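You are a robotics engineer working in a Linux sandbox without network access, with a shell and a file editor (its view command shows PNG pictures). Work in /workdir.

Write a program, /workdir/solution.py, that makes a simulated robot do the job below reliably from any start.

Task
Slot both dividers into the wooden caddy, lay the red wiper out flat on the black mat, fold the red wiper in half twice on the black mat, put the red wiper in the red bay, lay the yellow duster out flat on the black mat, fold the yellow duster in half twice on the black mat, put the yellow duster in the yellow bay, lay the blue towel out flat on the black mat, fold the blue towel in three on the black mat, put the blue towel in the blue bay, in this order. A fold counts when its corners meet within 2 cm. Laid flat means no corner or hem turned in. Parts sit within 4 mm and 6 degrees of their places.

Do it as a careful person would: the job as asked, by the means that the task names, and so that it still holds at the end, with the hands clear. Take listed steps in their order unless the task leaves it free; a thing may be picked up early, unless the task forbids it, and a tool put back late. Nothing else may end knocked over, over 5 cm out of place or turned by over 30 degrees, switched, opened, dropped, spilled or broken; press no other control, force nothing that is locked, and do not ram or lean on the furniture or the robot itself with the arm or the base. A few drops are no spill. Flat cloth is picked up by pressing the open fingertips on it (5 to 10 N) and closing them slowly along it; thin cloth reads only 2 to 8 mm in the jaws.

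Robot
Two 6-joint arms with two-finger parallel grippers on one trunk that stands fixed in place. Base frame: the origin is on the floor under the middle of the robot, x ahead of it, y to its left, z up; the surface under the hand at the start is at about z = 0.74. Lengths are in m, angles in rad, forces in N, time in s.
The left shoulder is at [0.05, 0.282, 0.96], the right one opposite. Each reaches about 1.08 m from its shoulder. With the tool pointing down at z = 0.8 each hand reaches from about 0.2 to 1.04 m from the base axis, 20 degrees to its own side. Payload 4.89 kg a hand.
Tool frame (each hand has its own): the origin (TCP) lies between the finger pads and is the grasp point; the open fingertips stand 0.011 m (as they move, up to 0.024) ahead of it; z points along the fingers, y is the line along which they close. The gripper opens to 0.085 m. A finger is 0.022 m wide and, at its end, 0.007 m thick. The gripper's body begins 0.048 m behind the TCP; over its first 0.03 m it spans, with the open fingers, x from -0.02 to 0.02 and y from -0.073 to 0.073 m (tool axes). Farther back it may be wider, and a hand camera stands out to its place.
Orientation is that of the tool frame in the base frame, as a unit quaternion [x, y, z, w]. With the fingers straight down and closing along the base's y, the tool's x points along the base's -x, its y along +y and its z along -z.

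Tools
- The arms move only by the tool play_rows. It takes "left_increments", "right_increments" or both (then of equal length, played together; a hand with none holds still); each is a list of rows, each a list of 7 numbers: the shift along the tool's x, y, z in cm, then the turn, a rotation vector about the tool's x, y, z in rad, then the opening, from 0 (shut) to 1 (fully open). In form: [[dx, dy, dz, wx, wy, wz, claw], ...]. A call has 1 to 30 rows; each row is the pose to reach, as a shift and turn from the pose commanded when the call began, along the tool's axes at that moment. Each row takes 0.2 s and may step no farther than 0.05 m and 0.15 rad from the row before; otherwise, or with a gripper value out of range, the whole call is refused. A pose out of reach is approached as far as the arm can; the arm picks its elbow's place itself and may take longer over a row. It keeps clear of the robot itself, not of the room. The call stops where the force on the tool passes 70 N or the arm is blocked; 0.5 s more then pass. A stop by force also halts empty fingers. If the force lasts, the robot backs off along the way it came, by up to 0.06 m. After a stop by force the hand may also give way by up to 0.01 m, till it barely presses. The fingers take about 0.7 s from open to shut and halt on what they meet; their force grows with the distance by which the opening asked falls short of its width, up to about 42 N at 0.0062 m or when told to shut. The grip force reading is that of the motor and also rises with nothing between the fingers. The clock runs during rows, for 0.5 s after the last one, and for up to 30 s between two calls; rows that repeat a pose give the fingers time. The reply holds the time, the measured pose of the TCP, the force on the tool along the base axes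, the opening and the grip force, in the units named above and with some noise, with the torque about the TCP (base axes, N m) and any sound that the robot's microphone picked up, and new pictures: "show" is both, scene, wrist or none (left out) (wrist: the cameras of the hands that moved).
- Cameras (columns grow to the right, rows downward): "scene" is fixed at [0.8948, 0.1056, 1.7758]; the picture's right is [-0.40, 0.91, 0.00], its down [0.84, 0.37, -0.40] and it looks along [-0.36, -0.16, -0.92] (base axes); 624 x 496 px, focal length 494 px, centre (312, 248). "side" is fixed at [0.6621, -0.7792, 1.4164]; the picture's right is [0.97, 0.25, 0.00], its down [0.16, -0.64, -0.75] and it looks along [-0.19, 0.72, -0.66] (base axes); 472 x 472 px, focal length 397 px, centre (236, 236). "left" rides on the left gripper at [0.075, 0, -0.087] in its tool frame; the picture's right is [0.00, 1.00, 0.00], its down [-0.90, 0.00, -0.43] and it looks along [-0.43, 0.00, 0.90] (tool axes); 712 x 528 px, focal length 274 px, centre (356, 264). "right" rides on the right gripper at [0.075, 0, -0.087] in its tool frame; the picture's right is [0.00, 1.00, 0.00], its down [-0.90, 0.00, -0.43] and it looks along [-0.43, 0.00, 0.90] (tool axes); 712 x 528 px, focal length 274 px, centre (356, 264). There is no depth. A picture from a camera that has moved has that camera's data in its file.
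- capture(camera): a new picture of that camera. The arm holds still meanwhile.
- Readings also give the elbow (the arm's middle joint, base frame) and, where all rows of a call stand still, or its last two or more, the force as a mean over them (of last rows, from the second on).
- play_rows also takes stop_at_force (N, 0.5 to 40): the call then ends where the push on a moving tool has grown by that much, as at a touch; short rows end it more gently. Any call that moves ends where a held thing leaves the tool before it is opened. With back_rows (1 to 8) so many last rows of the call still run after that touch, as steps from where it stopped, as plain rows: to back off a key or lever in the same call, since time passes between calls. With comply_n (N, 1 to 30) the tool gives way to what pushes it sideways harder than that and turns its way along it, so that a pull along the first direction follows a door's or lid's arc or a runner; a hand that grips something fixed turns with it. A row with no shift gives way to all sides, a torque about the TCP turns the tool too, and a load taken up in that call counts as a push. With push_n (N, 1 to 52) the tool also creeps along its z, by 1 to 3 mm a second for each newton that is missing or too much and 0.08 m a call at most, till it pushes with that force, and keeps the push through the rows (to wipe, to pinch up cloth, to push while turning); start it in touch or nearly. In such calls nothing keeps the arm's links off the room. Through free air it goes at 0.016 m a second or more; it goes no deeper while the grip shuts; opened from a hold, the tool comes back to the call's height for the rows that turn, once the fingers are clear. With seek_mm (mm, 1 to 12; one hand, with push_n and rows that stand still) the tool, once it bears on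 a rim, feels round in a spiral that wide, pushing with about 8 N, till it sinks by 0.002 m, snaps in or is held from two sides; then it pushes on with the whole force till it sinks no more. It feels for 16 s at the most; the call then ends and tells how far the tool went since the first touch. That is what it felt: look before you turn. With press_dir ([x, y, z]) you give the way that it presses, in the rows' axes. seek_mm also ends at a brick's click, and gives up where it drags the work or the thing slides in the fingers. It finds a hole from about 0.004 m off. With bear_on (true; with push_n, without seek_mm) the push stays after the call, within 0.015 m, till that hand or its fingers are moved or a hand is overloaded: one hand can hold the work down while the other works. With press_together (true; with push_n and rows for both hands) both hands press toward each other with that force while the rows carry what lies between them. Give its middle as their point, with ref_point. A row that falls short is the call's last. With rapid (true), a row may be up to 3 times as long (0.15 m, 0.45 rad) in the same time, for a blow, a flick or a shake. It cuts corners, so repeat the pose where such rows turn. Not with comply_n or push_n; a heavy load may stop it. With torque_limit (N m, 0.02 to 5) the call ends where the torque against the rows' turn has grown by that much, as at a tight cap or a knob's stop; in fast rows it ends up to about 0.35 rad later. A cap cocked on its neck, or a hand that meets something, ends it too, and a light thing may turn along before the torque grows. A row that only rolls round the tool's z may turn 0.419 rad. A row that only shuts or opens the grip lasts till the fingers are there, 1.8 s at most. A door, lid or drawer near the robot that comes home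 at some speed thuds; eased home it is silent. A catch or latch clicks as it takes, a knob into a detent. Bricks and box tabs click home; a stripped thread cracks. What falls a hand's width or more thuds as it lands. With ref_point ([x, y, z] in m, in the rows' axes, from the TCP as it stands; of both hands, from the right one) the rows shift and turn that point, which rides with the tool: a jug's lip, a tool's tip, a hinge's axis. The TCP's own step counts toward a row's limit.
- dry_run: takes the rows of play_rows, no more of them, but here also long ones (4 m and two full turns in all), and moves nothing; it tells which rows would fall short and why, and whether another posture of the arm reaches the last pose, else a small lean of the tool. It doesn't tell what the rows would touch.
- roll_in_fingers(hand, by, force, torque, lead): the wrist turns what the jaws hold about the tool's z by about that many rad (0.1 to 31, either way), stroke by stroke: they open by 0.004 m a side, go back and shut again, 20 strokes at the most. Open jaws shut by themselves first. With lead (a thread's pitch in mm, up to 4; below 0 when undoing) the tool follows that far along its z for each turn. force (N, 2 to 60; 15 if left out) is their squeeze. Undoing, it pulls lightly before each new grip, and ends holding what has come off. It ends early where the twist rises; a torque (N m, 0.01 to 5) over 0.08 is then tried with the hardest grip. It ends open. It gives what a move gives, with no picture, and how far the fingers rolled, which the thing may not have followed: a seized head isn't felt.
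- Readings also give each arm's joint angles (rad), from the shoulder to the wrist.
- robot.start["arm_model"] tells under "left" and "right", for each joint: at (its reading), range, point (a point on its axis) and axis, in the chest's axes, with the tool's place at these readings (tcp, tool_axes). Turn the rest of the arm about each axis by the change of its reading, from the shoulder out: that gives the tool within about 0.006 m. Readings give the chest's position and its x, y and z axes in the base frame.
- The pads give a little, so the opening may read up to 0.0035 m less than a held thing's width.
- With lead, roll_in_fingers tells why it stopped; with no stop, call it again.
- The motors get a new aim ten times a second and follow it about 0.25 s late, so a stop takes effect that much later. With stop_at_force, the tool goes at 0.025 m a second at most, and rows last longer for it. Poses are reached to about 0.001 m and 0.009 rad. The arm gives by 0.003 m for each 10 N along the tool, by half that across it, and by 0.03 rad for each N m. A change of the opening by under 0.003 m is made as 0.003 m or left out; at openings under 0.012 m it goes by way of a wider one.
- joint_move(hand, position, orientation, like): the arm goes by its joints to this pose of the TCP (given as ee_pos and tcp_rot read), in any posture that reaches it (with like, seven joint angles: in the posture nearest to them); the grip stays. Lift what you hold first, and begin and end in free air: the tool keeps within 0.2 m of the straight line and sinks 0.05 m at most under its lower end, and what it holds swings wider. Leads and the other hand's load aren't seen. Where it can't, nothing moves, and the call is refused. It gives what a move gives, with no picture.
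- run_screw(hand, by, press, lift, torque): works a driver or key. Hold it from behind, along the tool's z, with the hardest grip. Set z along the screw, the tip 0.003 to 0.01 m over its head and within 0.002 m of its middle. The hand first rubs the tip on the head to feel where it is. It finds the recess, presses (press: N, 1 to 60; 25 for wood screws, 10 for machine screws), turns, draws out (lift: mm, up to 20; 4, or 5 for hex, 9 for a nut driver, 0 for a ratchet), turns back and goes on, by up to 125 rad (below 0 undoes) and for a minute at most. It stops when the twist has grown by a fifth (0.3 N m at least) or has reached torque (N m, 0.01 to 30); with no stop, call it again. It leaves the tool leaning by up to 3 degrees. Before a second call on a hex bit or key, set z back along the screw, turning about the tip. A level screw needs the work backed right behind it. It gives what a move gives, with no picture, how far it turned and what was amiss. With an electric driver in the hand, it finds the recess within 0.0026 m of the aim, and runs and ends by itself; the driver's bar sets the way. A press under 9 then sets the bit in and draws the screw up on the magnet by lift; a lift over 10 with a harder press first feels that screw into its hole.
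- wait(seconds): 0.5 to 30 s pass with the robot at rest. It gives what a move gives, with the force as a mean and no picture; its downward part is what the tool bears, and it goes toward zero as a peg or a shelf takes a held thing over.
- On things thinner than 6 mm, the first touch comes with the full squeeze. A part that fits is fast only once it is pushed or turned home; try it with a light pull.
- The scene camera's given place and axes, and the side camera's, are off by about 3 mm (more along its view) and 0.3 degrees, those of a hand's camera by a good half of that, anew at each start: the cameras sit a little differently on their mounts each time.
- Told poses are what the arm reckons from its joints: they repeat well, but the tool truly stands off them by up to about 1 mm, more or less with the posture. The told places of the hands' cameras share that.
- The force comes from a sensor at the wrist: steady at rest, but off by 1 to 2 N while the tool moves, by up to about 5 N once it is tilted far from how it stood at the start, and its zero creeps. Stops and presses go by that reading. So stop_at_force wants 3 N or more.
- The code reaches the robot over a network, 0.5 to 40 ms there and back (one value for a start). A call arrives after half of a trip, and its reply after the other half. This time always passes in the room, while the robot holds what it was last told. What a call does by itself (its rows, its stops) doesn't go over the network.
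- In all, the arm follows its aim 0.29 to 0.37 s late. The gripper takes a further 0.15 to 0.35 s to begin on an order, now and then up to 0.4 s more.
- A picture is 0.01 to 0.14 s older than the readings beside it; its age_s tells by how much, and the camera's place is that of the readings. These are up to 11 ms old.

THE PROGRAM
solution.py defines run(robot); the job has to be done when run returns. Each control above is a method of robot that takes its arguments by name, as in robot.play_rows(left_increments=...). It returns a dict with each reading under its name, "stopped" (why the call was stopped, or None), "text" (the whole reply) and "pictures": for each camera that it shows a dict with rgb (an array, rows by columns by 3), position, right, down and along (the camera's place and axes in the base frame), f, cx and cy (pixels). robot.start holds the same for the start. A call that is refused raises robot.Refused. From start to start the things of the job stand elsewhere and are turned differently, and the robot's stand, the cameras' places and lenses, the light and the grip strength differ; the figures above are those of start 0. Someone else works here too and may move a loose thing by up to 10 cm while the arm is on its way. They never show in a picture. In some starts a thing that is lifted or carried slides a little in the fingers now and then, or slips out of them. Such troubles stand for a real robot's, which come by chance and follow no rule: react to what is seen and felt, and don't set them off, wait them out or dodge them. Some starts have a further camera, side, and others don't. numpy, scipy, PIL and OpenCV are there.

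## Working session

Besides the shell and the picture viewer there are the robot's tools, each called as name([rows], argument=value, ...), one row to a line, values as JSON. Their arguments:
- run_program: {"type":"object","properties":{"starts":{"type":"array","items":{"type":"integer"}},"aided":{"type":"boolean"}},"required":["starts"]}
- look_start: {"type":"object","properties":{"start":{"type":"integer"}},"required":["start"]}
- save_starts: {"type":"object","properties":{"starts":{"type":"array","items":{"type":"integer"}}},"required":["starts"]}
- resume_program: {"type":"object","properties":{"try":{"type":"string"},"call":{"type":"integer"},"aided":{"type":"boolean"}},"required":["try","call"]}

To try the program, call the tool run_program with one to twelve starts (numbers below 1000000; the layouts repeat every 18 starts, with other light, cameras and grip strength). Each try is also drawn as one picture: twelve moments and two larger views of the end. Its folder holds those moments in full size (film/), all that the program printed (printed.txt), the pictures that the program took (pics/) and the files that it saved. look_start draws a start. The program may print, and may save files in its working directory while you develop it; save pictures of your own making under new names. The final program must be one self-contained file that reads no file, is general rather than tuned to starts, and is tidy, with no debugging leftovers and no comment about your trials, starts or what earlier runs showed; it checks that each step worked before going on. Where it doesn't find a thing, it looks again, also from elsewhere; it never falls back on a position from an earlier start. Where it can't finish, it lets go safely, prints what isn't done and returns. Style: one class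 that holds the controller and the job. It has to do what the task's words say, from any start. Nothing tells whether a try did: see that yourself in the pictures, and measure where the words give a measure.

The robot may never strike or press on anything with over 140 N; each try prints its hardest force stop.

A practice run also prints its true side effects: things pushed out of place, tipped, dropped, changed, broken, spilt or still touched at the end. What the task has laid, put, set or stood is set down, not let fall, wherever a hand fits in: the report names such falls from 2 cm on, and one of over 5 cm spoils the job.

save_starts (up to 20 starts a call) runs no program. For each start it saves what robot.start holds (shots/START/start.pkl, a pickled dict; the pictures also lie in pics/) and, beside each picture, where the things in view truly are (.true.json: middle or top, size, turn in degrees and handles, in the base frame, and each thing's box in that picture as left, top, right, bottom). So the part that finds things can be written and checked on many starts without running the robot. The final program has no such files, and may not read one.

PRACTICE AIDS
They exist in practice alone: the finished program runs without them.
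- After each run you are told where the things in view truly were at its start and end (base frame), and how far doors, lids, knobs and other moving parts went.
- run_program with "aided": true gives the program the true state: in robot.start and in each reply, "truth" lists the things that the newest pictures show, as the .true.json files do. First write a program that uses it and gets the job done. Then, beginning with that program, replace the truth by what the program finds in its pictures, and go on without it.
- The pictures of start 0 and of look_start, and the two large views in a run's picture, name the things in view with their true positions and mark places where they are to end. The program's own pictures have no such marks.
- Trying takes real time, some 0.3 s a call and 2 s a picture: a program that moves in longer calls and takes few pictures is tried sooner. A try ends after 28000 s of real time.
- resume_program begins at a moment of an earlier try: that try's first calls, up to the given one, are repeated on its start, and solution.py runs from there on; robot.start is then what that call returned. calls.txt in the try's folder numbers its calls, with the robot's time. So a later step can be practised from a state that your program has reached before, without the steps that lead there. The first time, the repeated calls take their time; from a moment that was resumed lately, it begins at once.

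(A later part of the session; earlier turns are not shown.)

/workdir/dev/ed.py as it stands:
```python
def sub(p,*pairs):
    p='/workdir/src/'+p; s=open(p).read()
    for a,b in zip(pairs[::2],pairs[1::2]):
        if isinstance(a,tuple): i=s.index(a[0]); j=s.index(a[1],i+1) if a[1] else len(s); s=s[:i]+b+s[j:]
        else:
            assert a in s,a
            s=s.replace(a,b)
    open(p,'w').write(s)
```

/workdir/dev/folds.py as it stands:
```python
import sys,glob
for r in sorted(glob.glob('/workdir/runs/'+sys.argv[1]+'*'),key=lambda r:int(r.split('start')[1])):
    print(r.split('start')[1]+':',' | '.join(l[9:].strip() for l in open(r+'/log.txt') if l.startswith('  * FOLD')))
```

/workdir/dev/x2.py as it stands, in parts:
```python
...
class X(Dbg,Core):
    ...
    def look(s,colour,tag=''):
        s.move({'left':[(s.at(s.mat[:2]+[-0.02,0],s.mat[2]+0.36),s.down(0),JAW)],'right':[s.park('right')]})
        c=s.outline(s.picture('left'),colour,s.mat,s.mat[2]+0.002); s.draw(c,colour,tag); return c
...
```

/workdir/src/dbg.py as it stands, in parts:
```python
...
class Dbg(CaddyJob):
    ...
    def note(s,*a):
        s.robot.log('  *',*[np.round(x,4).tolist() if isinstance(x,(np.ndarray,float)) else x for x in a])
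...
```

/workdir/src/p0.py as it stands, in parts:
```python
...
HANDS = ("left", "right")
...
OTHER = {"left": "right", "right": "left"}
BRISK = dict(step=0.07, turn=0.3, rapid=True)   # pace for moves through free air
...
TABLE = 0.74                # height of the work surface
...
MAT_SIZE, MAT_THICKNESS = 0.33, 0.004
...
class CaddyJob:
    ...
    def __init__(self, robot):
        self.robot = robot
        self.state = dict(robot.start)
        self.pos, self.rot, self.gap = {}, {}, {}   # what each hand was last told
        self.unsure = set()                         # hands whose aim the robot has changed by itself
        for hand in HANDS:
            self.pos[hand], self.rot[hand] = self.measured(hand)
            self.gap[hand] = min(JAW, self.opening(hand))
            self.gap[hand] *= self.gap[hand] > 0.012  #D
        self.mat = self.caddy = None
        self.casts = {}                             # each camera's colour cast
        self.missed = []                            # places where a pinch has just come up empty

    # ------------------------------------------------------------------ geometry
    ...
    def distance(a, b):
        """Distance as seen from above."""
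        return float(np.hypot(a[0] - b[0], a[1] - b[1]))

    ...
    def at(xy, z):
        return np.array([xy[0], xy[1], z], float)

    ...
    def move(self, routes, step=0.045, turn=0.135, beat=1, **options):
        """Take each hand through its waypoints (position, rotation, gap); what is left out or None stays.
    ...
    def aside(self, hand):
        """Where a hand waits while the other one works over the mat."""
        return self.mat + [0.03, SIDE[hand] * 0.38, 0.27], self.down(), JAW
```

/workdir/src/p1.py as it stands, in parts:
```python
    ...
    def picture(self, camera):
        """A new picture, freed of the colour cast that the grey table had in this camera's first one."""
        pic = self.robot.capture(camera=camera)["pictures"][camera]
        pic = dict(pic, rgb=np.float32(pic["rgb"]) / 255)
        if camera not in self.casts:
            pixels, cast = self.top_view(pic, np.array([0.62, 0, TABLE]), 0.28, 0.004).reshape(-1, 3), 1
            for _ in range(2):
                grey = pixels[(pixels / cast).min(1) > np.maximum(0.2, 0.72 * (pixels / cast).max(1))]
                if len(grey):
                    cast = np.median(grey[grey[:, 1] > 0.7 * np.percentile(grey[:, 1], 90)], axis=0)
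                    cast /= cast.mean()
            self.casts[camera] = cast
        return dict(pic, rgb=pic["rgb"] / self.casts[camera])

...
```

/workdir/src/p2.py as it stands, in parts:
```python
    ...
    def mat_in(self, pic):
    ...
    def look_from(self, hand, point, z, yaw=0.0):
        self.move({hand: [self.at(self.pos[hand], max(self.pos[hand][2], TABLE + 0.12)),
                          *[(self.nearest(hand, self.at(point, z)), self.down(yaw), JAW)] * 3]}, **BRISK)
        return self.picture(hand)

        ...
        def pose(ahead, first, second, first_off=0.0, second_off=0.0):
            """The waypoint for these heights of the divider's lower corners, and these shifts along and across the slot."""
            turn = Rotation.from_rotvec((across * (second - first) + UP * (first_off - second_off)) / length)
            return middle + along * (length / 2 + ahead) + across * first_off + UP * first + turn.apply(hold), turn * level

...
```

```bash
cd /workdir; sed -n 1,125p src/p2.py; grep -n "def " src/p2.py | sed -n 10,40p
```

```text
    # ------------------------------------------------------------------ finding the mat, the caddy and the dividers
    # Where a thing lies is given as (x, y, yaw).

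    def placed(self, pose, local):
        return pose[:2] + np.asarray(local)[..., :2] @ self.spin(pose[2]).as_matrix()[:2, :2].T

    def local(self, pose, points):
        return (np.asarray(points)[..., :2] - pose[:2]) @ self.spin(pose[2]).as_matrix()[:2, :2]

    @staticmethod
    def box_corners(box):
        return np.array(box[:2]) + np.array([[-1, -1], [1, -1], [1, 1], [-1, 1]]) * box[2:] / 2

    def match_boxes(self, parts, centre, half, cell):
        """The pose at which boxes cover most of their masks, and how much they cover."""
        best = None, -1
        for yaw in np.radians(np.arange(-30, 31, 3)):
            score = 0
            for box, mask in parts:
                cells = self.placed(np.array([0, 0, yaw]), self.box_corners(box))[:, ::-1] / cell + 64
                stencil = cv2.fillConvexPoly(np.zeros((129, 129), np.float32), np.int32(cells * 16), 1, shift=4)
                score += cv2.filter2D(np.float32(mask), -1, stencil / stencil.sum(), borderType=cv2.BORDER_CONSTANT)
            if score.max() > best[1]:
                best = np.r_[centre[:2] - half + cell * np.argwhere(score > score.max() - 0.005).mean(0), yaw], score.max()
        return best

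    def fit_boxes(self, pic, pose, boxes, z, reaches):
        """Refine a pose so that the sides of its boxes lie on the edges in a picture."""
        starts = np.vstack([self.box_corners(box) for box in boxes])
        sides = np.vstack([np.roll(self.box_corners(box), -1, 0) for box in boxes]) - starts
        marks = (starts[:, None] + sides[:, None] * np.linspace(0.08, 0.92, 96)[:, None]).reshape(-1, 2)
        pose, scale, nadir = np.array(pose), 0.0, pic["position"][:2]
        for reach in reaches:
            points = nadir + (1 + scale) * (self.placed(pose, marks) - nadir)
            normals = np.repeat([self.toward(self.heading(side) + pose[2] + np.pi / 2) for side in sides], 96, 0)
            offsets = np.arange(-reach, reach, 0.0001)
            grid = points[:, None] + normals[:, None] * offsets[:, None]
            colours = self.sample(pic, np.dstack([grid, np.full(grid.shape[:2], z)])).reshape(-1, 8, len(offsets), 3)
            slopes = ndimage.gaussian_filter1d(colours.mean(1), 6, axis=1, order=1, mode="nearest")
            misses = offsets[np.linalg.norm(slopes, axis=2).argmax(1)]
            points, normals = points.reshape(-1, 8, 2).mean(1), normals[::8]
            terms = np.c_[normals, np.sum(self.left_of((points - pose[:2]).T).T * normals, 1),
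                          np.sum((points - nadir) * normals, 1)]
            change = np.zeros(4)
            for spread in np.geomspace(reach, 0.0005, 6):
                weights = 1 / (1 + ((misses - terms @ change) / spread) ** 2)
                change = np.linalg.lstsq(terms * weights[:, None], misses * weights, rcond=None)[0]
            pose, scale = pose + change[:3], scale + change[3]
        return pose

    def mat_in(self, pic):
        centre = self.at(pic["position"], TABLE + MAT_THICKNESS)
        _, saturation, value = self.shades(self.top_view(pic, centre, 0.6, 0.004))
        light = np.percentile(value[(saturation < 0.25) & (value > 0)], 80)
        dark = (saturation < 0.25) & (value < 0.66 * light) & (value > 0)
        box = (0, 0, MAT_SIZE, MAT_SIZE)
        pose, score = self.match_boxes([(box, 4.0 * dark), ((0, 0, 0.37, 0.37), -3.77 * dark)], centre, 0.6, 0.004)
        self.score = score  #D
        return self.fit_boxes(pic, pose, [box], centre[2], (0.012, 0.005)) if score > 0.75 else None

    def caddy_in(self, pic):
        centre = self.at(pic["position"], FLOOR)
        view = self.top_view(pic, centre, 0.6, 0.004)
        pose, score = self.match_boxes([(box, self.colour_mask(view, colour, 0.33) / 3) for colour, box in PATCHES.items()],
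                                       centre, 0.6, 0.004)
        self.score = score  #D
        return self.fit_boxes(pic, pose, PATCHES.values(), FLOOR, (0.009, 0.004, 0.003)) if score > 0.65 else None

    def look_from(self, hand, point, z, yaw=0.0):
        self.move({hand: [self.at(self.pos[hand], max(self.pos[hand][2], TABLE + 0.12)),
                          *[(self.nearest(hand, self.at(point, z)), self.down(yaw), JAW)] * 3]}, **BRISK)
        return self.picture(hand)

    def search(self, hand, finder, places, name):
        """Look for a thing from over some places and from round about them, and once more from right over the thing."""
        for shift, place in itertools.product(((0, 0), (0.12, 0), (0, -0.12), (0, 0.12), (-0.08, 0)), places):
            pose = finder(self.look_from(hand, place[:2] + np.array(shift), TABLE + 0.33))
            if pose is not None and self.distance(pose, self.pos[hand]) > 0.04:
                pose = finder(self.look_from(hand, pose, TABLE + 0.33))
            if pose is not None:
                return pose
        raise RuntimeError(f"the {name} is not in sight")

    def find_mat(self):
        self.move({"right": [(np.array([0.45, -0.4, TABLE + 0.3]), self.down(), JAW)]}, **BRISK)
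        self.mat = self.at(self.search("left", self.mat_in, [(0.45, 0.05)], "black mat"), TABLE + MAT_THICKNESS)

    def find_caddy(self):
        self.move({hand: [self.aside(hand)] for hand in HANDS}, **BRISK)
        self.caddy = self.search("right", self.caddy_in, [self.pos["right"] if self.caddy is None else self.caddy], "caddy")

    def gauge_caddy(self):
        """Measure where the caddy is from opposite views, in which the errors of the camera's mount cancel."""
        told, seen = [], []
        for along, way in ((-0.09, 1), (0.09, 1), (0.09, -1), (-0.09, -1)):
            pic = self.look_from("right", self.placed(self.caddy, (along, 0)), TABLE + 0.23, self.caddy[2] + way * np.pi / 2)
            pose = self.caddy_in(pic)
            if pose is None or self.distance(pose, self.caddy) > 0.012:
                raise RuntimeError("the caddy has moved")
            self.note('CADDY', pose)  #D
            told.append(pic["position"][:2])
            seen.append(self.local(pose, told[-1]))
        yaw = self.heading([-1, 1, 1, -1] @ np.array(told)) - self.heading([-1, 1, 1, -1] @ np.array(seen))
        self.caddy = np.r_[self.placed(np.r_[np.mean(told, 0), yaw], -np.mean(seen, 0)), yaw]

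    def dark_wood(self, view):
        hue, saturation, _ = self.shades(view)
        return np.uint8((np.abs(hue - 21) < 9) & (np.abs(saturation - 0.35) < 0.17))

    @staticmethod
    def wider_than(mask, cells):
        disc = cv2.getStructuringElement(cv2.MORPH_ELLIPSE, (cells, cells))
        return cv2.morphologyEx(cv2.medianBlur(mask, 5), cv2.MORPH_OPEN, disc)

    def divider_in(self, pic, name):
        """The pose and length of the brown bar that is most like this divider, or None."""
        centre, wanted = self.at(pic["position"], DIVIDER_TOP), max(SLOTS[name][2:])
        view = self.top_view(pic, centre, 0.36)
        hue, saturation, value = self.shades(view)
        light = np.percentile(value[(saturation < 0.25) & (value > 0)], 80)
        mask = np.uint8((np.abs(hue - 23) < 14) & (saturation > 0.17) & (value < 0.95 * light))
        self.blank(mask, pic, centre, 0.001, np.add(CADDY, (0, 0, 0.012, 0.012)), (TABLE, RIM))
        mask = self.wider_than(mask | self.dark_wood(view), 3)
        if name == "short":
            self.blank(mask, pic, centre, 0.001, np.add(SLOTS["long"], (0, 0, 0.02, 0.006)), (FLOOR, DIVIDER_TOP))
84:    def find_mat(self):
88:    def find_caddy(self):
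92:    def gauge_caddy(self):
106:    def dark_wood(self, view):
111:    def wider_than(mask, cells):
115:    def divider_in(self, pic, name):
139:    def fallen_in(self, pic, name):
150:    def gauge_divider(self, name):
175:    def settle(self, pos, rot):
184:    def along_line(self, point, heading):
189:    def take_divider(self, pose, length):
205:    def lower_into_slot(self, box, aside):
212:        def pose(ahead, first, second, first_off=0.0, second_off=0.0):
232:    def raise_fallen(self, pose):
253:    def stand_on_mat(self, hand):
263:    def open_off(self, hand):
268:    def stands_in(self, box):
279:    def slot_divider(self, name):
```

```bash
cd /workdir && grep -n "fit_boxes\|self.caddy =\|mat_in\|caddy_in" src/p*.py | cut -c1-160 && python3 - <<'E'
import sys; sys.path.insert(0,'dev')
from ed import sub
sub('p0.py','''        self.casts = {}                             # each camera's colour cast
''','''        self.casts = {}                             # each camera's colour cast
        self.mounts = {}                            # how far each hand's camera sits from its told place, in tool axes
''')
sub('p1.py','''        if camera not in self.casts:
''','''        if camera in self.mounts:
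            pic["position"] = pic["position"] + self.rot[camera].apply(self.mounts[camera])
        if camera not in self.casts:
''','''freed of the colour cast that the grey table had in this camera's first one.''','''freed of the mount's error and of the colour cast that the grey table first had.''')
sub('p2.py','''"""Refine a pose so that the sides of its boxes lie on the edges in a picture."""''',
'''"""Refine a pose so that the sides of its boxes lie on the edges in a picture. Append how much larger they look."""''',
'''        pose, scale, nadir = np.array(pose), 0.0, pic["position"][:2]''','''        pose, nadir = np.r_[pose, 0.0], pic["position"][:2]''',
'(1 + scale) *','(1 + pose[3]) *',
'''            pose, scale = pose + change[:3], scale + change[3]''','''            pose += change''',
'''"black mat"), TABLE + MAT_THICKNESS)
''','''"black mat"), TABLE + MAT_THICKNESS)
        for hand in HANDS:
            self.calibrate(hand)

    def calibrate(self, hand):
        """Measure how a hand's camera sits on its mount, by how the mat looks in two opposite views."""
        self.mounts.pop(hand, None)
        self.move({OTHER[hand]: [self.aside(OTHER[hand])]}, **BRISK)
        first, second = (self.mat_in(self.look_from(hand, self.mat, TABLE + 0.23, way * np.pi / 2)) for way in (1, -1))
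        if first is not None and second is not None and self.distance(first, second) < 0.015:
            sunk = (first[3] + second[3]) / 2 * (0.23 + 0.087 - MAT_THICKNESS)
            nadir = self.rot[hand].apply([0.075, 0, 0])[:2] * (first[3] + second[3]) / 2
            self.mounts[hand] = self.rot[hand].inv().apply(self.at((first - second)[:2] / 2 + nadir, -sunk))
            self.note('MOUNT', hand, self.mounts[hand], first, second)  #D
''')
E
```

```text
src/p0.py:49:        self.mat = self.caddy = None
src/p2.py:27:    def fit_boxes(self, pic, pose, boxes, z, reaches):
src/p2.py:51:    def mat_in(self, pic):
src/p2.py:59:        return self.fit_boxes(pic, pose, [box], centre[2], (0.012, 0.005)) if score > 0.75 else None
src/p2.py:61:    def caddy_in(self, pic):
src/p2.py:67:        return self.fit_boxes(pic, pose, PATCHES.values(), FLOOR, (0.009, 0.004, 0.003)) if score > 0.65 else None
src/p2.py:86:        self.mat = self.at(self.search("left", self.mat_in, [(0.45, 0.05)], "black mat"), TABLE + MAT_THICKNESS)
src/p2.py:90:        self.caddy = self.search("right", self.caddy_in, [self.pos["right"] if self.caddy is None else self.caddy], "caddy")
src/p2.py:97:            pose = self.caddy_in(pic)
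src/p2.py:104:        self.caddy = np.r_[self.placed(np.r_[np.mean(told, 0), yaw], -np.mean(seen, 0)), yaw]
src/p2.py:166:                pose = self.fit_boxes(pic, pose[:3], [(0, 0, length, 0.006)], DIVIDER_TOP, (0.004, 0.003, 0.0025))
src/p2.py:271:        pose, along = self.caddy_in(pic), np.array(box[2:]) * (np.array(box[2:]) == max(box[2:]))
```

```bash
cd /workdir && python3 - <<'E'
import sys; sys.path.insert(0,'dev')
from ed import sub
sub('p2.py','''            nadir = self.rot[hand].apply([0.075, 0, 0])[:2] * (first[3] + second[3]) / 2
''','','/ 2 + nadir, -sunk','/ 2, -sunk')
E
sed -n '138,320p' src/p2.py; cat src/fake.py
```

```text
        self.mask = mask  #D
        found = []
        for outline in self.outlines(mask, centre, 0.36, least=0.0006):
            points = outline[::2]
            ends = points[list(divmod(np.linalg.norm(points[:, None] - points, axis=2).argmax(), len(points)))]
            length = self.distance(*ends)
            first, last = (outline[np.linalg.norm(outline - end, axis=1) < 0.012].mean(0) for end in ends)
            pose = np.r_[(first + last) / 2, self.heading(last - first), length]
            if 0.7 < length / wanted < 1.15 and np.ptp(self.local(pose, outline)[:, 1]) < 0.1:
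                found.append(pose)
        return min(found, key=lambda pose: abs(pose[3] - wanted) + 0.3 * self.distance(pose, centre),
                   default=self.fallen_in(pic, name))

    def fallen_in(self, pic, name):
        """The pose and the height of this divider if it shows its broad side, or None. Its size tells the height."""
        eye, centre = pic["position"], self.at(pic["position"], DIVIDER_TOP)
        for outline in self.outlines(self.wider_than(self.dark_wood(self.top_view(pic, centre, 0.36)), 27), centre, 0.36):
            middle, size, angle = cv2.minAreaRect(np.float32(outline * 1000))
            scale = max(size) / 1000 / max(SLOTS[name][2:])
            if 0.72 < scale < 1.12 and min(size) < 62:
                place = eye + (self.at(np.array(middle) / 1000, DIVIDER_TOP) - eye) / scale
                return np.r_[place[:2], np.radians(angle + 90 * (size[1] > size[0])), place[2]]
        return None

    def gauge_divider(self, name):
        """Where a divider is, as the mean of two opposite views that agree, and whether it has fallen over."""
        length, places = max(SLOTS[name][2:]), (self.placed(self.caddy, (0.28, 0)), self.caddy, self.mat)
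        pose = self.search("right", lambda pic: self.divider_in(pic, name), places, f"{name} divider")
        yaw, before = self.easy_yaw("right", pose) + self.wrap(pose[2] + np.pi / 2 - self.easy_yaw("right", pose), np.pi), None
        for _ in range(5):
            view = self.within_twist("right", pose, self.unwound("right", pose, yaw))
            pic = self.look_from("right", pose[:2] + 0.075 * self.toward(view), DIVIDER_TOP + 0.13, view)
            pose, fallen = self.divider_in(pic, name), self.fallen_in(pic, name)
            self.note('DIV', pose, fallen)  #D
            if fallen is not None:
                return fallen, True
            if pose is None:
                break
            if abs(pose[3] / length - 1.06) < 0.13:
                length = length if abs(pose[3] - length) < 0.04 * length + 0.004 else pose[3]
                pose = self.fit_boxes(pic, pose[:3], [(0, 0, length, 0.006)], DIVIDER_TOP, (0.004, 0.003, 0.0025))
                self.note('DIV', pose)  #D
                if before is not None and self.distance(pose, before) < 0.008:
                    return np.r_[(pose[:2] + before[:2]) / 2, pose[2]], False
                before, yaw = pose, yaw + np.pi
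        raise RuntimeError(f"the {name} divider cannot be made out")

    # ------------------------------------------------------------------ slotting a divider in

    def settle(self, pos, rot):
        """Bring the right hand to a pose as closely as its readings allow."""
        self.move({"right": [(pos, rot)] * 2})
        for _ in range(2):
            now, turned = self.measured("right")
            if self.distance(now, pos) < 0.0005 and (rot * turned.inv()).magnitude() < 0.003:
                break
            self.move({"right": [(self.pos["right"] + pos - now, rot * turned.inv() * self.rot["right"])] * 2})

    def along_line(self, point, heading):
        """The right hand's easiest turn in which its fingers close across a line."""
        easy = self.easy_yaw("right", point)
        return self.down(easy + self.wrap(heading - easy, np.pi))

    def take_divider(self, pose, length):
        """Lift a divider that stands upright. Return how far its middle lies from the fingers, along the tool's x."""
        top = self.mat[2] + DIVIDER_HEIGHT if self.on_mat(pose[:2]) else DIVIDER_TOP
        middle, rot = self.at(pose, top - 0.003), self.along_line(pose, pose[2])
        grip = middle + rot.apply([0.028 * (length > 0.3), 0, 0])   # two posts stand beside the long one's middle
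        self.go("right", grip + UP * 0.08, rot, 0.026, **BRISK)
        self.settle(grip + UP * 0.035, rot)
        if self.go("right", self.at(self.pos["right"], grip[2]), stop_at_force=4):
            raise RuntimeError("the fingers met the divider")
        self.move({"right": [(None, None, 0.0)] * 2})
        aside = rot.inv().apply(middle - self.measured("right")[0])[0]
        self.go("right", self.at(self.pos["right"], DIVIDER_TOP + 0.055), step=0.015)
        if not 0.002 < self.opening("right") < 0.008:
            raise RuntimeError("the divider is not in the hand")
        return aside

    def lower_into_slot(self, box, aside):
        """Lower the held divider end by end, waggling each end until it finds the gap between its posts. True if it is in."""
        length, heading = max(box[2:]), self.caddy[2] + np.pi / 2 * (box[3] > box[2])
        middle, along = self.at(self.placed(self.caddy, box[:2]), 0), self.at(self.toward(heading), 0)
        level, across = self.along_line(middle, heading), np.cross(UP, along)
        hold = UP * (DIVIDER_HEIGHT - 0.003) - along * length / 2 - level.apply([aside, 0, 0])

        def pose(ahead, first, second, first_off=0.0, second_off=0.0):
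            """The waypoint for these heights of the divider's lower corners, and these shifts along and across the slot."""
            turn = Rotation.from_rotvec((across * (second - first) + UP * (first_off - second_off)) / length)
            return middle + along * (length / 2 + ahead) + across * first_off + UP * first + turn.apply(hold), turn * level

        high, low = (FLOOR + DIVIDER_HEIGHT if length < 0.3 else RIM) + 0.005, POSTS - 0.007
        waggle = list(zip(np.linspace(POSTS + 0.003, low, 24), 0.003 * np.sin(np.linspace(0, 6 * np.pi, 25)[1:])))
        start = pose(-0.003, POSTS + 0.006, high)
        self.go("right", self.at(start[0], self.pos["right"][2]), level)
        self.held('over')  #D
        self.move({"right": [start] + [pose(-0.003, z, high, off) for z, off in waggle]})
        self.held('A')  #D
        self.move({"right": [pose(0.002, low, z) for z in (high, high, *np.arange(high, POSTS + 0.003, -0.003))]
                   + [pose(0.0005, low, z, 0, off) for z, off in waggle]})
        self.held('B')  #D
        self.move({"right": [pose(0, low - 0.004, low - 0.004), pose(0, FLOOR - 0.003, FLOOR - 0.003)]},
                  step=0.004, stop_at_force=12)
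        self.held('in')  #D
        return self.measured("right")[0][2] < FLOOR + hold[2] + 0.005

    def raise_fallen(self, pose):
        """Take a divider that lies flat by its long edges, and pass it to the left hand so that it hangs upright."""
        rot = self.along_line(pose, pose[2])
        grip = self.at(pose, pose[3] + 0.003) + rot.apply([0.028, 0, 0])
        self.move({"right": [(self.at(grip, TABLE + 0.15), rot, 0.064), grip + UP * 0.04]})
        if self.go("right", grip, stop_at_force=4):
            self.go("right", self.pos["right"] + UP * 0.0045)
        depth = np.clip(self.pos["right"][2] - pose[3] + 0.003, 0.006, 0.018)
        self.move({"right": [(None, None, 0.0)] * 2 + [self.at(grip, TABLE + 0.15)]}, step=0.02)
        if abs(self.opening("right") - DIVIDER_HEIGHT) > 0.006:
            raise RuntimeError("the fallen divider is not in the hand")
        meeting = self.at(self.mat[:2] + AHEAD * 0.1, TABLE + 0.15)
        leans = {hand: Rotation.from_rotvec([-SIDE[hand] * np.pi / 4, 0, 0]) * self.down() for hand in HANDS}
        edge = meeting - leans["left"].apply([0.028, 0, DIVIDER_HEIGHT / 2 - 0.003])
        self.move({"right": [(meeting + leans["right"].apply([0.028, 0, -depth]), leans["right"])],
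                   "left": [(edge - leans["left"].apply(UP * 0.12), leans["left"], 0.04), edge, edge, (None, None, 0.0), None]})
        if not self.holds("left"):
            self.go("left", edge - leans["left"].apply(UP * 0.12), gap=0.04)
            raise RuntimeError("the left hand missed the divider")
        self.move({"right": [(None, None, 0.07)] * 3 + [self.pos["right"] - leans["right"].apply(UP * 0.1), self.aside("right")]})

    def stand_on_mat(self, hand):
        """Set the held divider down across the mat, where it levels out and can be taken afresh."""
        self.rise([hand], 0.15)
        place = self.mat + [0.02, 0.02, 0]
        self.move({hand: [(self.at(place, TABLE + 0.15), self.down(np.pi / 4)), place + UP * 0.075]})
        self.go(hand, place + UP * 0.03, stop_at_force=4)
        self.play({hand: [(self.pos[hand], self.rot[hand], 0.0)] * 8}, True, push_n=9)
        self.move({hand: [self.pos[hand] + UP * 0.0005] * 2}, may_slip=True)
        self.open_off(hand)

    def open_off(self, hand):
        """Open just clear of a divider, let it come to rest and rise from it."""
        gaps = [min(self.opening(hand) + more, JAW) for more in [0.007] * 7 + [0.018] * 4]
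        self.move({hand: [(None, None, gap) for gap in gaps] + [self.pos[hand] + UP * 0.07]}, step=0.02)

    def stands_in(self, box):
        """Whether a divider shows all along a slot."""
        pic = self.look_from("right", self.placed(self.caddy, (0, box[1] - 0.075)), TABLE + 0.33, self.caddy[2] - np.pi / 2)
        pose, along = self.caddy_in(pic), np.array(box[2:]) * (np.array(box[2:]) == max(box[2:]))
        if pose is None:
            return False
        grid = box[:2] + np.linspace(-0.46, 0.46, 80)[:, None, None] * along + np.linspace(-0.002, 0.002, 5)[:, None] * self.unit(along[::-1])
        seen = self.dark_wood(self.sample(pic, np.dstack([self.placed(pose, grid), np.full((80, 5), FLOOR + DIVIDER_HEIGHT)])))
        self.note('RES', seen.reshape(4, -1).mean(1))  #D
        return seen.reshape(4, -1).mean(1).min() > 0.4

    def slot_divider(self, name):
        box = SLOTS[name]
        for _ in range(8):
            try:
                self.find_caddy()
                self.gauge_caddy()
                pose, fallen = self.gauge_divider(name)
                if fallen:
                    self.raise_fallen(pose)
                    self.stand_on_mat("left")
                    continue
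                astray = np.all(np.abs(self.local(self.caddy, pose)) < np.array(CADDY[2:]) / 2)
                aside = self.take_divider(pose, max(box[2:]))
                if astray or not self.lower_into_slot(box, aside):
                    raise RuntimeError(f"the {name} divider does not go in as it is held")
                self.open_off("right")
                if self.stands_in(box):
                    return
            except RuntimeError as trouble:
                print(f"trouble: {trouble}")
                self.note('TROUBLE', trouble)  #D
                for hand in sorted(HANDS, key=self.holds):
                    (self.stand_on_mat if self.holds(hand) else self.open_off)(hand)
                    self.move({hand: [self.pos[hand] + UP * 0.05, self.aside(hand)]})
        raise RuntimeError(f"the {name} divider does not go in")
# offline smoke test: kinematic fake robot with a drawn scene; reports poses that the arm model calls out of reach
import sys,os,traceback,numpy as np,cv2
from scipy.spatial.transform import Rotation as R
sys.path.insert(0,'/workdir/dev'); from geo import *
os.makedirs('/tmp/f',exist_ok=True); os.chdir('/tmp/f'); S=solution
RGB={'red':(180,45,40),'yellow':(200,160,20),'blue':(40,80,160)}
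class F:
    class Refused(Exception): pass
    def __init__(s,k):
        s.start,T=load(k); s.st=dict(s.start); s.st.pop('pictures'); s.mat=np.array(T['black mat']['top']); s.cad=np.r_[s.mat[:2]+[.055,-.35],0]; s.rng=np.random.default_rng(k); s.bad=set(); s.n={}; s.calls=set()
    def play_rows(s,**kw):
        P={}; names=[f.name for f in traceback.extract_stack()]; s.calls|=set(names); where='/'.join([n for n in names if n not in('play','move','go','call','play_rows','carry','trail')][-2:])
        for h in('left','right'):
            rows=kw.get(h+'_increments'); r=R.from_quat(s.st[h+'_tcp_rot']); P[h]=[(np.array(s.st[h+'_ee_pos']),r)]*30
            if not rows: continue
            assert 1<=len(rows)<=30; a=np.vstack([np.zeros(7),rows]); m=3 if kw.get('rapid') else 1
            assert np.linalg.norm(np.diff(a[:,:3],axis=0),axis=1).max()<=5*m+1e-6, 'step'
            rs=R.from_rotvec(a[:,3:6]); assert (rs[:-1].inv()*rs[1:]).magnitude().max()<=0.15*m,'turn'
            assert a[:,6].min()>=0 and a[:,6].max()<=1
            P[h]=[(s.st[h+'_ee_pos']+r.apply(x[:3])/100,r*q) for x,q in zip(a[1:],rs[1:])]; n=len(rows)
            if not all(J.reaches(h,*p) for p in P[h]): s.bad.add('reach '+h+' '+where)
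            s.st[h+'_ee_pos']=np.round(P[h][-1][0],4).tolist(); s.st[h+'_tcp_rot']=P[h][-1][1].as_quat().tolist(); s.st[h+'_opening']=max(0.003,a[-1,6]*0.085)
        if min(J.clearance({h:P[h][i] for h in P}) for i in range(n-1,-1,-2))<0.002: s.bad.add('touch '+where)
        s.st['clock']+=0.5+0.2*n; s.st['stopped']=None; s.st['text']=''
        return dict(s.st)
    def capture(s,camera):
        h=camera; r=R.from_quat(s.st[h+'_tcp_rot']); fr=[f for f,_ in traceback.walk_stack(sys._getframe())]; names=[f.f_code.co_name for f in fr]; loc={k:v for f in fr[:0:-1] for k,v in f.f_locals.items()}
        p=dict(rgb=np.full((528,712,3),170,np.uint8),f=274,cx=356,cy=264,position=s.st[h+'_ee_pos']+r.apply([.075,0,-.087]),right=r.apply([0,1,0]),down=r.apply([-.9025,0,-.4307]),along=r.apply([-.4307,0,.9025]))
        def poly(P,c):
            if ((P-p['position'])@p['along']).min()>.02: cv2.fillPoly(p['rgb'],[np.int32(J.project(p,P)*16)],c,cv2.LINE_AA,4)
        def box(pose,b,z,c): poly(np.c_[J.placed(np.array(pose),J.box_corners(b)),[z]*4],c)
        col=loc.get('colour','red'); m=np.r_[s.mat[:2],0]
        if r.apply([0,0,1])[2]>-0.5:
            o=S.OTHER[h]; poly(s.st[o+'_ee_pos']+R.from_quat(s.st[o+'_tcp_rot']).apply([[0,0,0],[.06,0,.24],[0,.02,.34],[-.03,.05,.25]]),RGB[col])
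        else:
            box(m,(0,0,.33,.33),.744,(60,60,62)); box(s.cad,S.CADDY,.746,(200,165,120))
            for c,b in S.PATCHES.items(): box(s.cad,b,.746,RGB[c])
            for n,x in (('long',.29),('short',.25)): box(s.cad,(x,0,.006,max(S.SLOTS[n][2:])),.796,(105,75,55))
            if 'folded' in names: box(m+[.06,0,.05],(0,0,*loc['size'][::-1]),.746,RGB[col])
            elif 'hem_ahead' in names: box(m+[.05,0,.05],(0,0,.12,.27),.746,RGB[col])
            elif 'stands_in' in names: box(s.cad,loc['box'],.794,(105,75,55))
            elif 'look_at_cloth' in names:
                n=s.n[col]=s.n.get(col,0)+1
                if n<=2: box(m+{'red':(.26,0,.3),'yellow':(.42,0,.3),'blue':(.22,.28,.3)}[col],(0,0,.1,.17),.746,RGB[col])
                else:
                    q=J.placed(m+[0,0,s.rng.uniform(-.15,.15)],J.box_corners((0,0,*S.CLOTHS[col])))+s.rng.normal(0,.005*(n<9),(4,2))
                    if n<6: q=np.vstack([q[1:],q[0]*.84+q[3]*.16,q[0]*.84+q[1]*.16])
                    poly(np.c_[q,[.746]*len(q)],RGB[col])
        return {'pictures':{camera:p}}
for k in map(int,sys.argv[1:]):
    f=F(k); S.run(f)
    L=open('log.txt').read().split('\n'); print(k,int(f.st['clock']),'; '.join(l[4:60].replace('ACT ','') for l in L if l.startswith(('  * ACT','  * TROUBLE')))[:300],f.bad); print('\n'.join(l for l in L if l and not l.startswith(('#','  * ')))[-700:],end='')
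```

```bash
cd /workdir && grep -l "def set_crease" src/*.py /tmp/src_bak1/*.py; grep -h -A16 "def set_crease" src/*.py /tmp/src_bak1/p*.py | head -60; for n in 069 070; do python3 dev/folds.py $n | cut -c1-400; done
```

```text
/tmp/src_bak1/p6.py
    def set_crease(self, quad, insets):
        """Pat a quad's first side flat, at pairs of places that lie these distances in from its ends."""
        line = self.unit(quad[1] - quad[0])
        first, second = quad[:2] + self.left_of(line) * 0.006
        for near, far in insets:
            grips = self.abreast(first + line * near, second - line * far)
            self.stage(grips)
            self.press(grips, 8)
            self.rise()
        self.leave()

    def trail_down(self, grips, roll):
        """Trail the two flaps that hang from a held ridge down onto the mat together, and let go."""
        self.spy('air')  #D
        path = ((-0.13, 0.125), (-0.08, 0.092), (-0.03, 0.06), (0.015, 0.028), (0.065, 0.01), (0.09, 0.005))
        self.let_go(self.trail(grips, self.mat[:2], AHEAD, [(*point, roll) for point in path]))

0: f1 01:11,-1 32:-2,-9 h21 | crease 01:10,-1 32:-2,-9 h10 | hem 01:10,-2 32:-2,-6 h11 | hem 01:10,-3 32:-2,-5 h12 | air -4,-4 -8,-1 -10,-7 20,13 | down o3.2/2.8 2,-6 2,0 -18,-16 14,24 =53 h36 | f2 3,-6 1,-1 -17,-17 14,23 =53 h21
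0: f1 01:11,-1 32:-2,-9 h21 | p g40 F13 [19, 24, 21, 14] 01:8,3 32:-8,-17 h21 | r 01:8,2 32:-7,-19 h18 | p g40 F6 [22, 20, 18, 10] 01:8,1 32:-18,-28 h21 | r 01:8,0 32:-17,-29 h20 | p g80 F8 [34, 33, 33, 36] 01:8,-1 32:-14,-25 h32 | r 01:7,-2 32:-21,-27 h22 | p g40 F6 [2, 2, 18, 3] 01:8,-1 32:-29,-41 h21 | r 01:8,-2 32:-26,-42 h24
```

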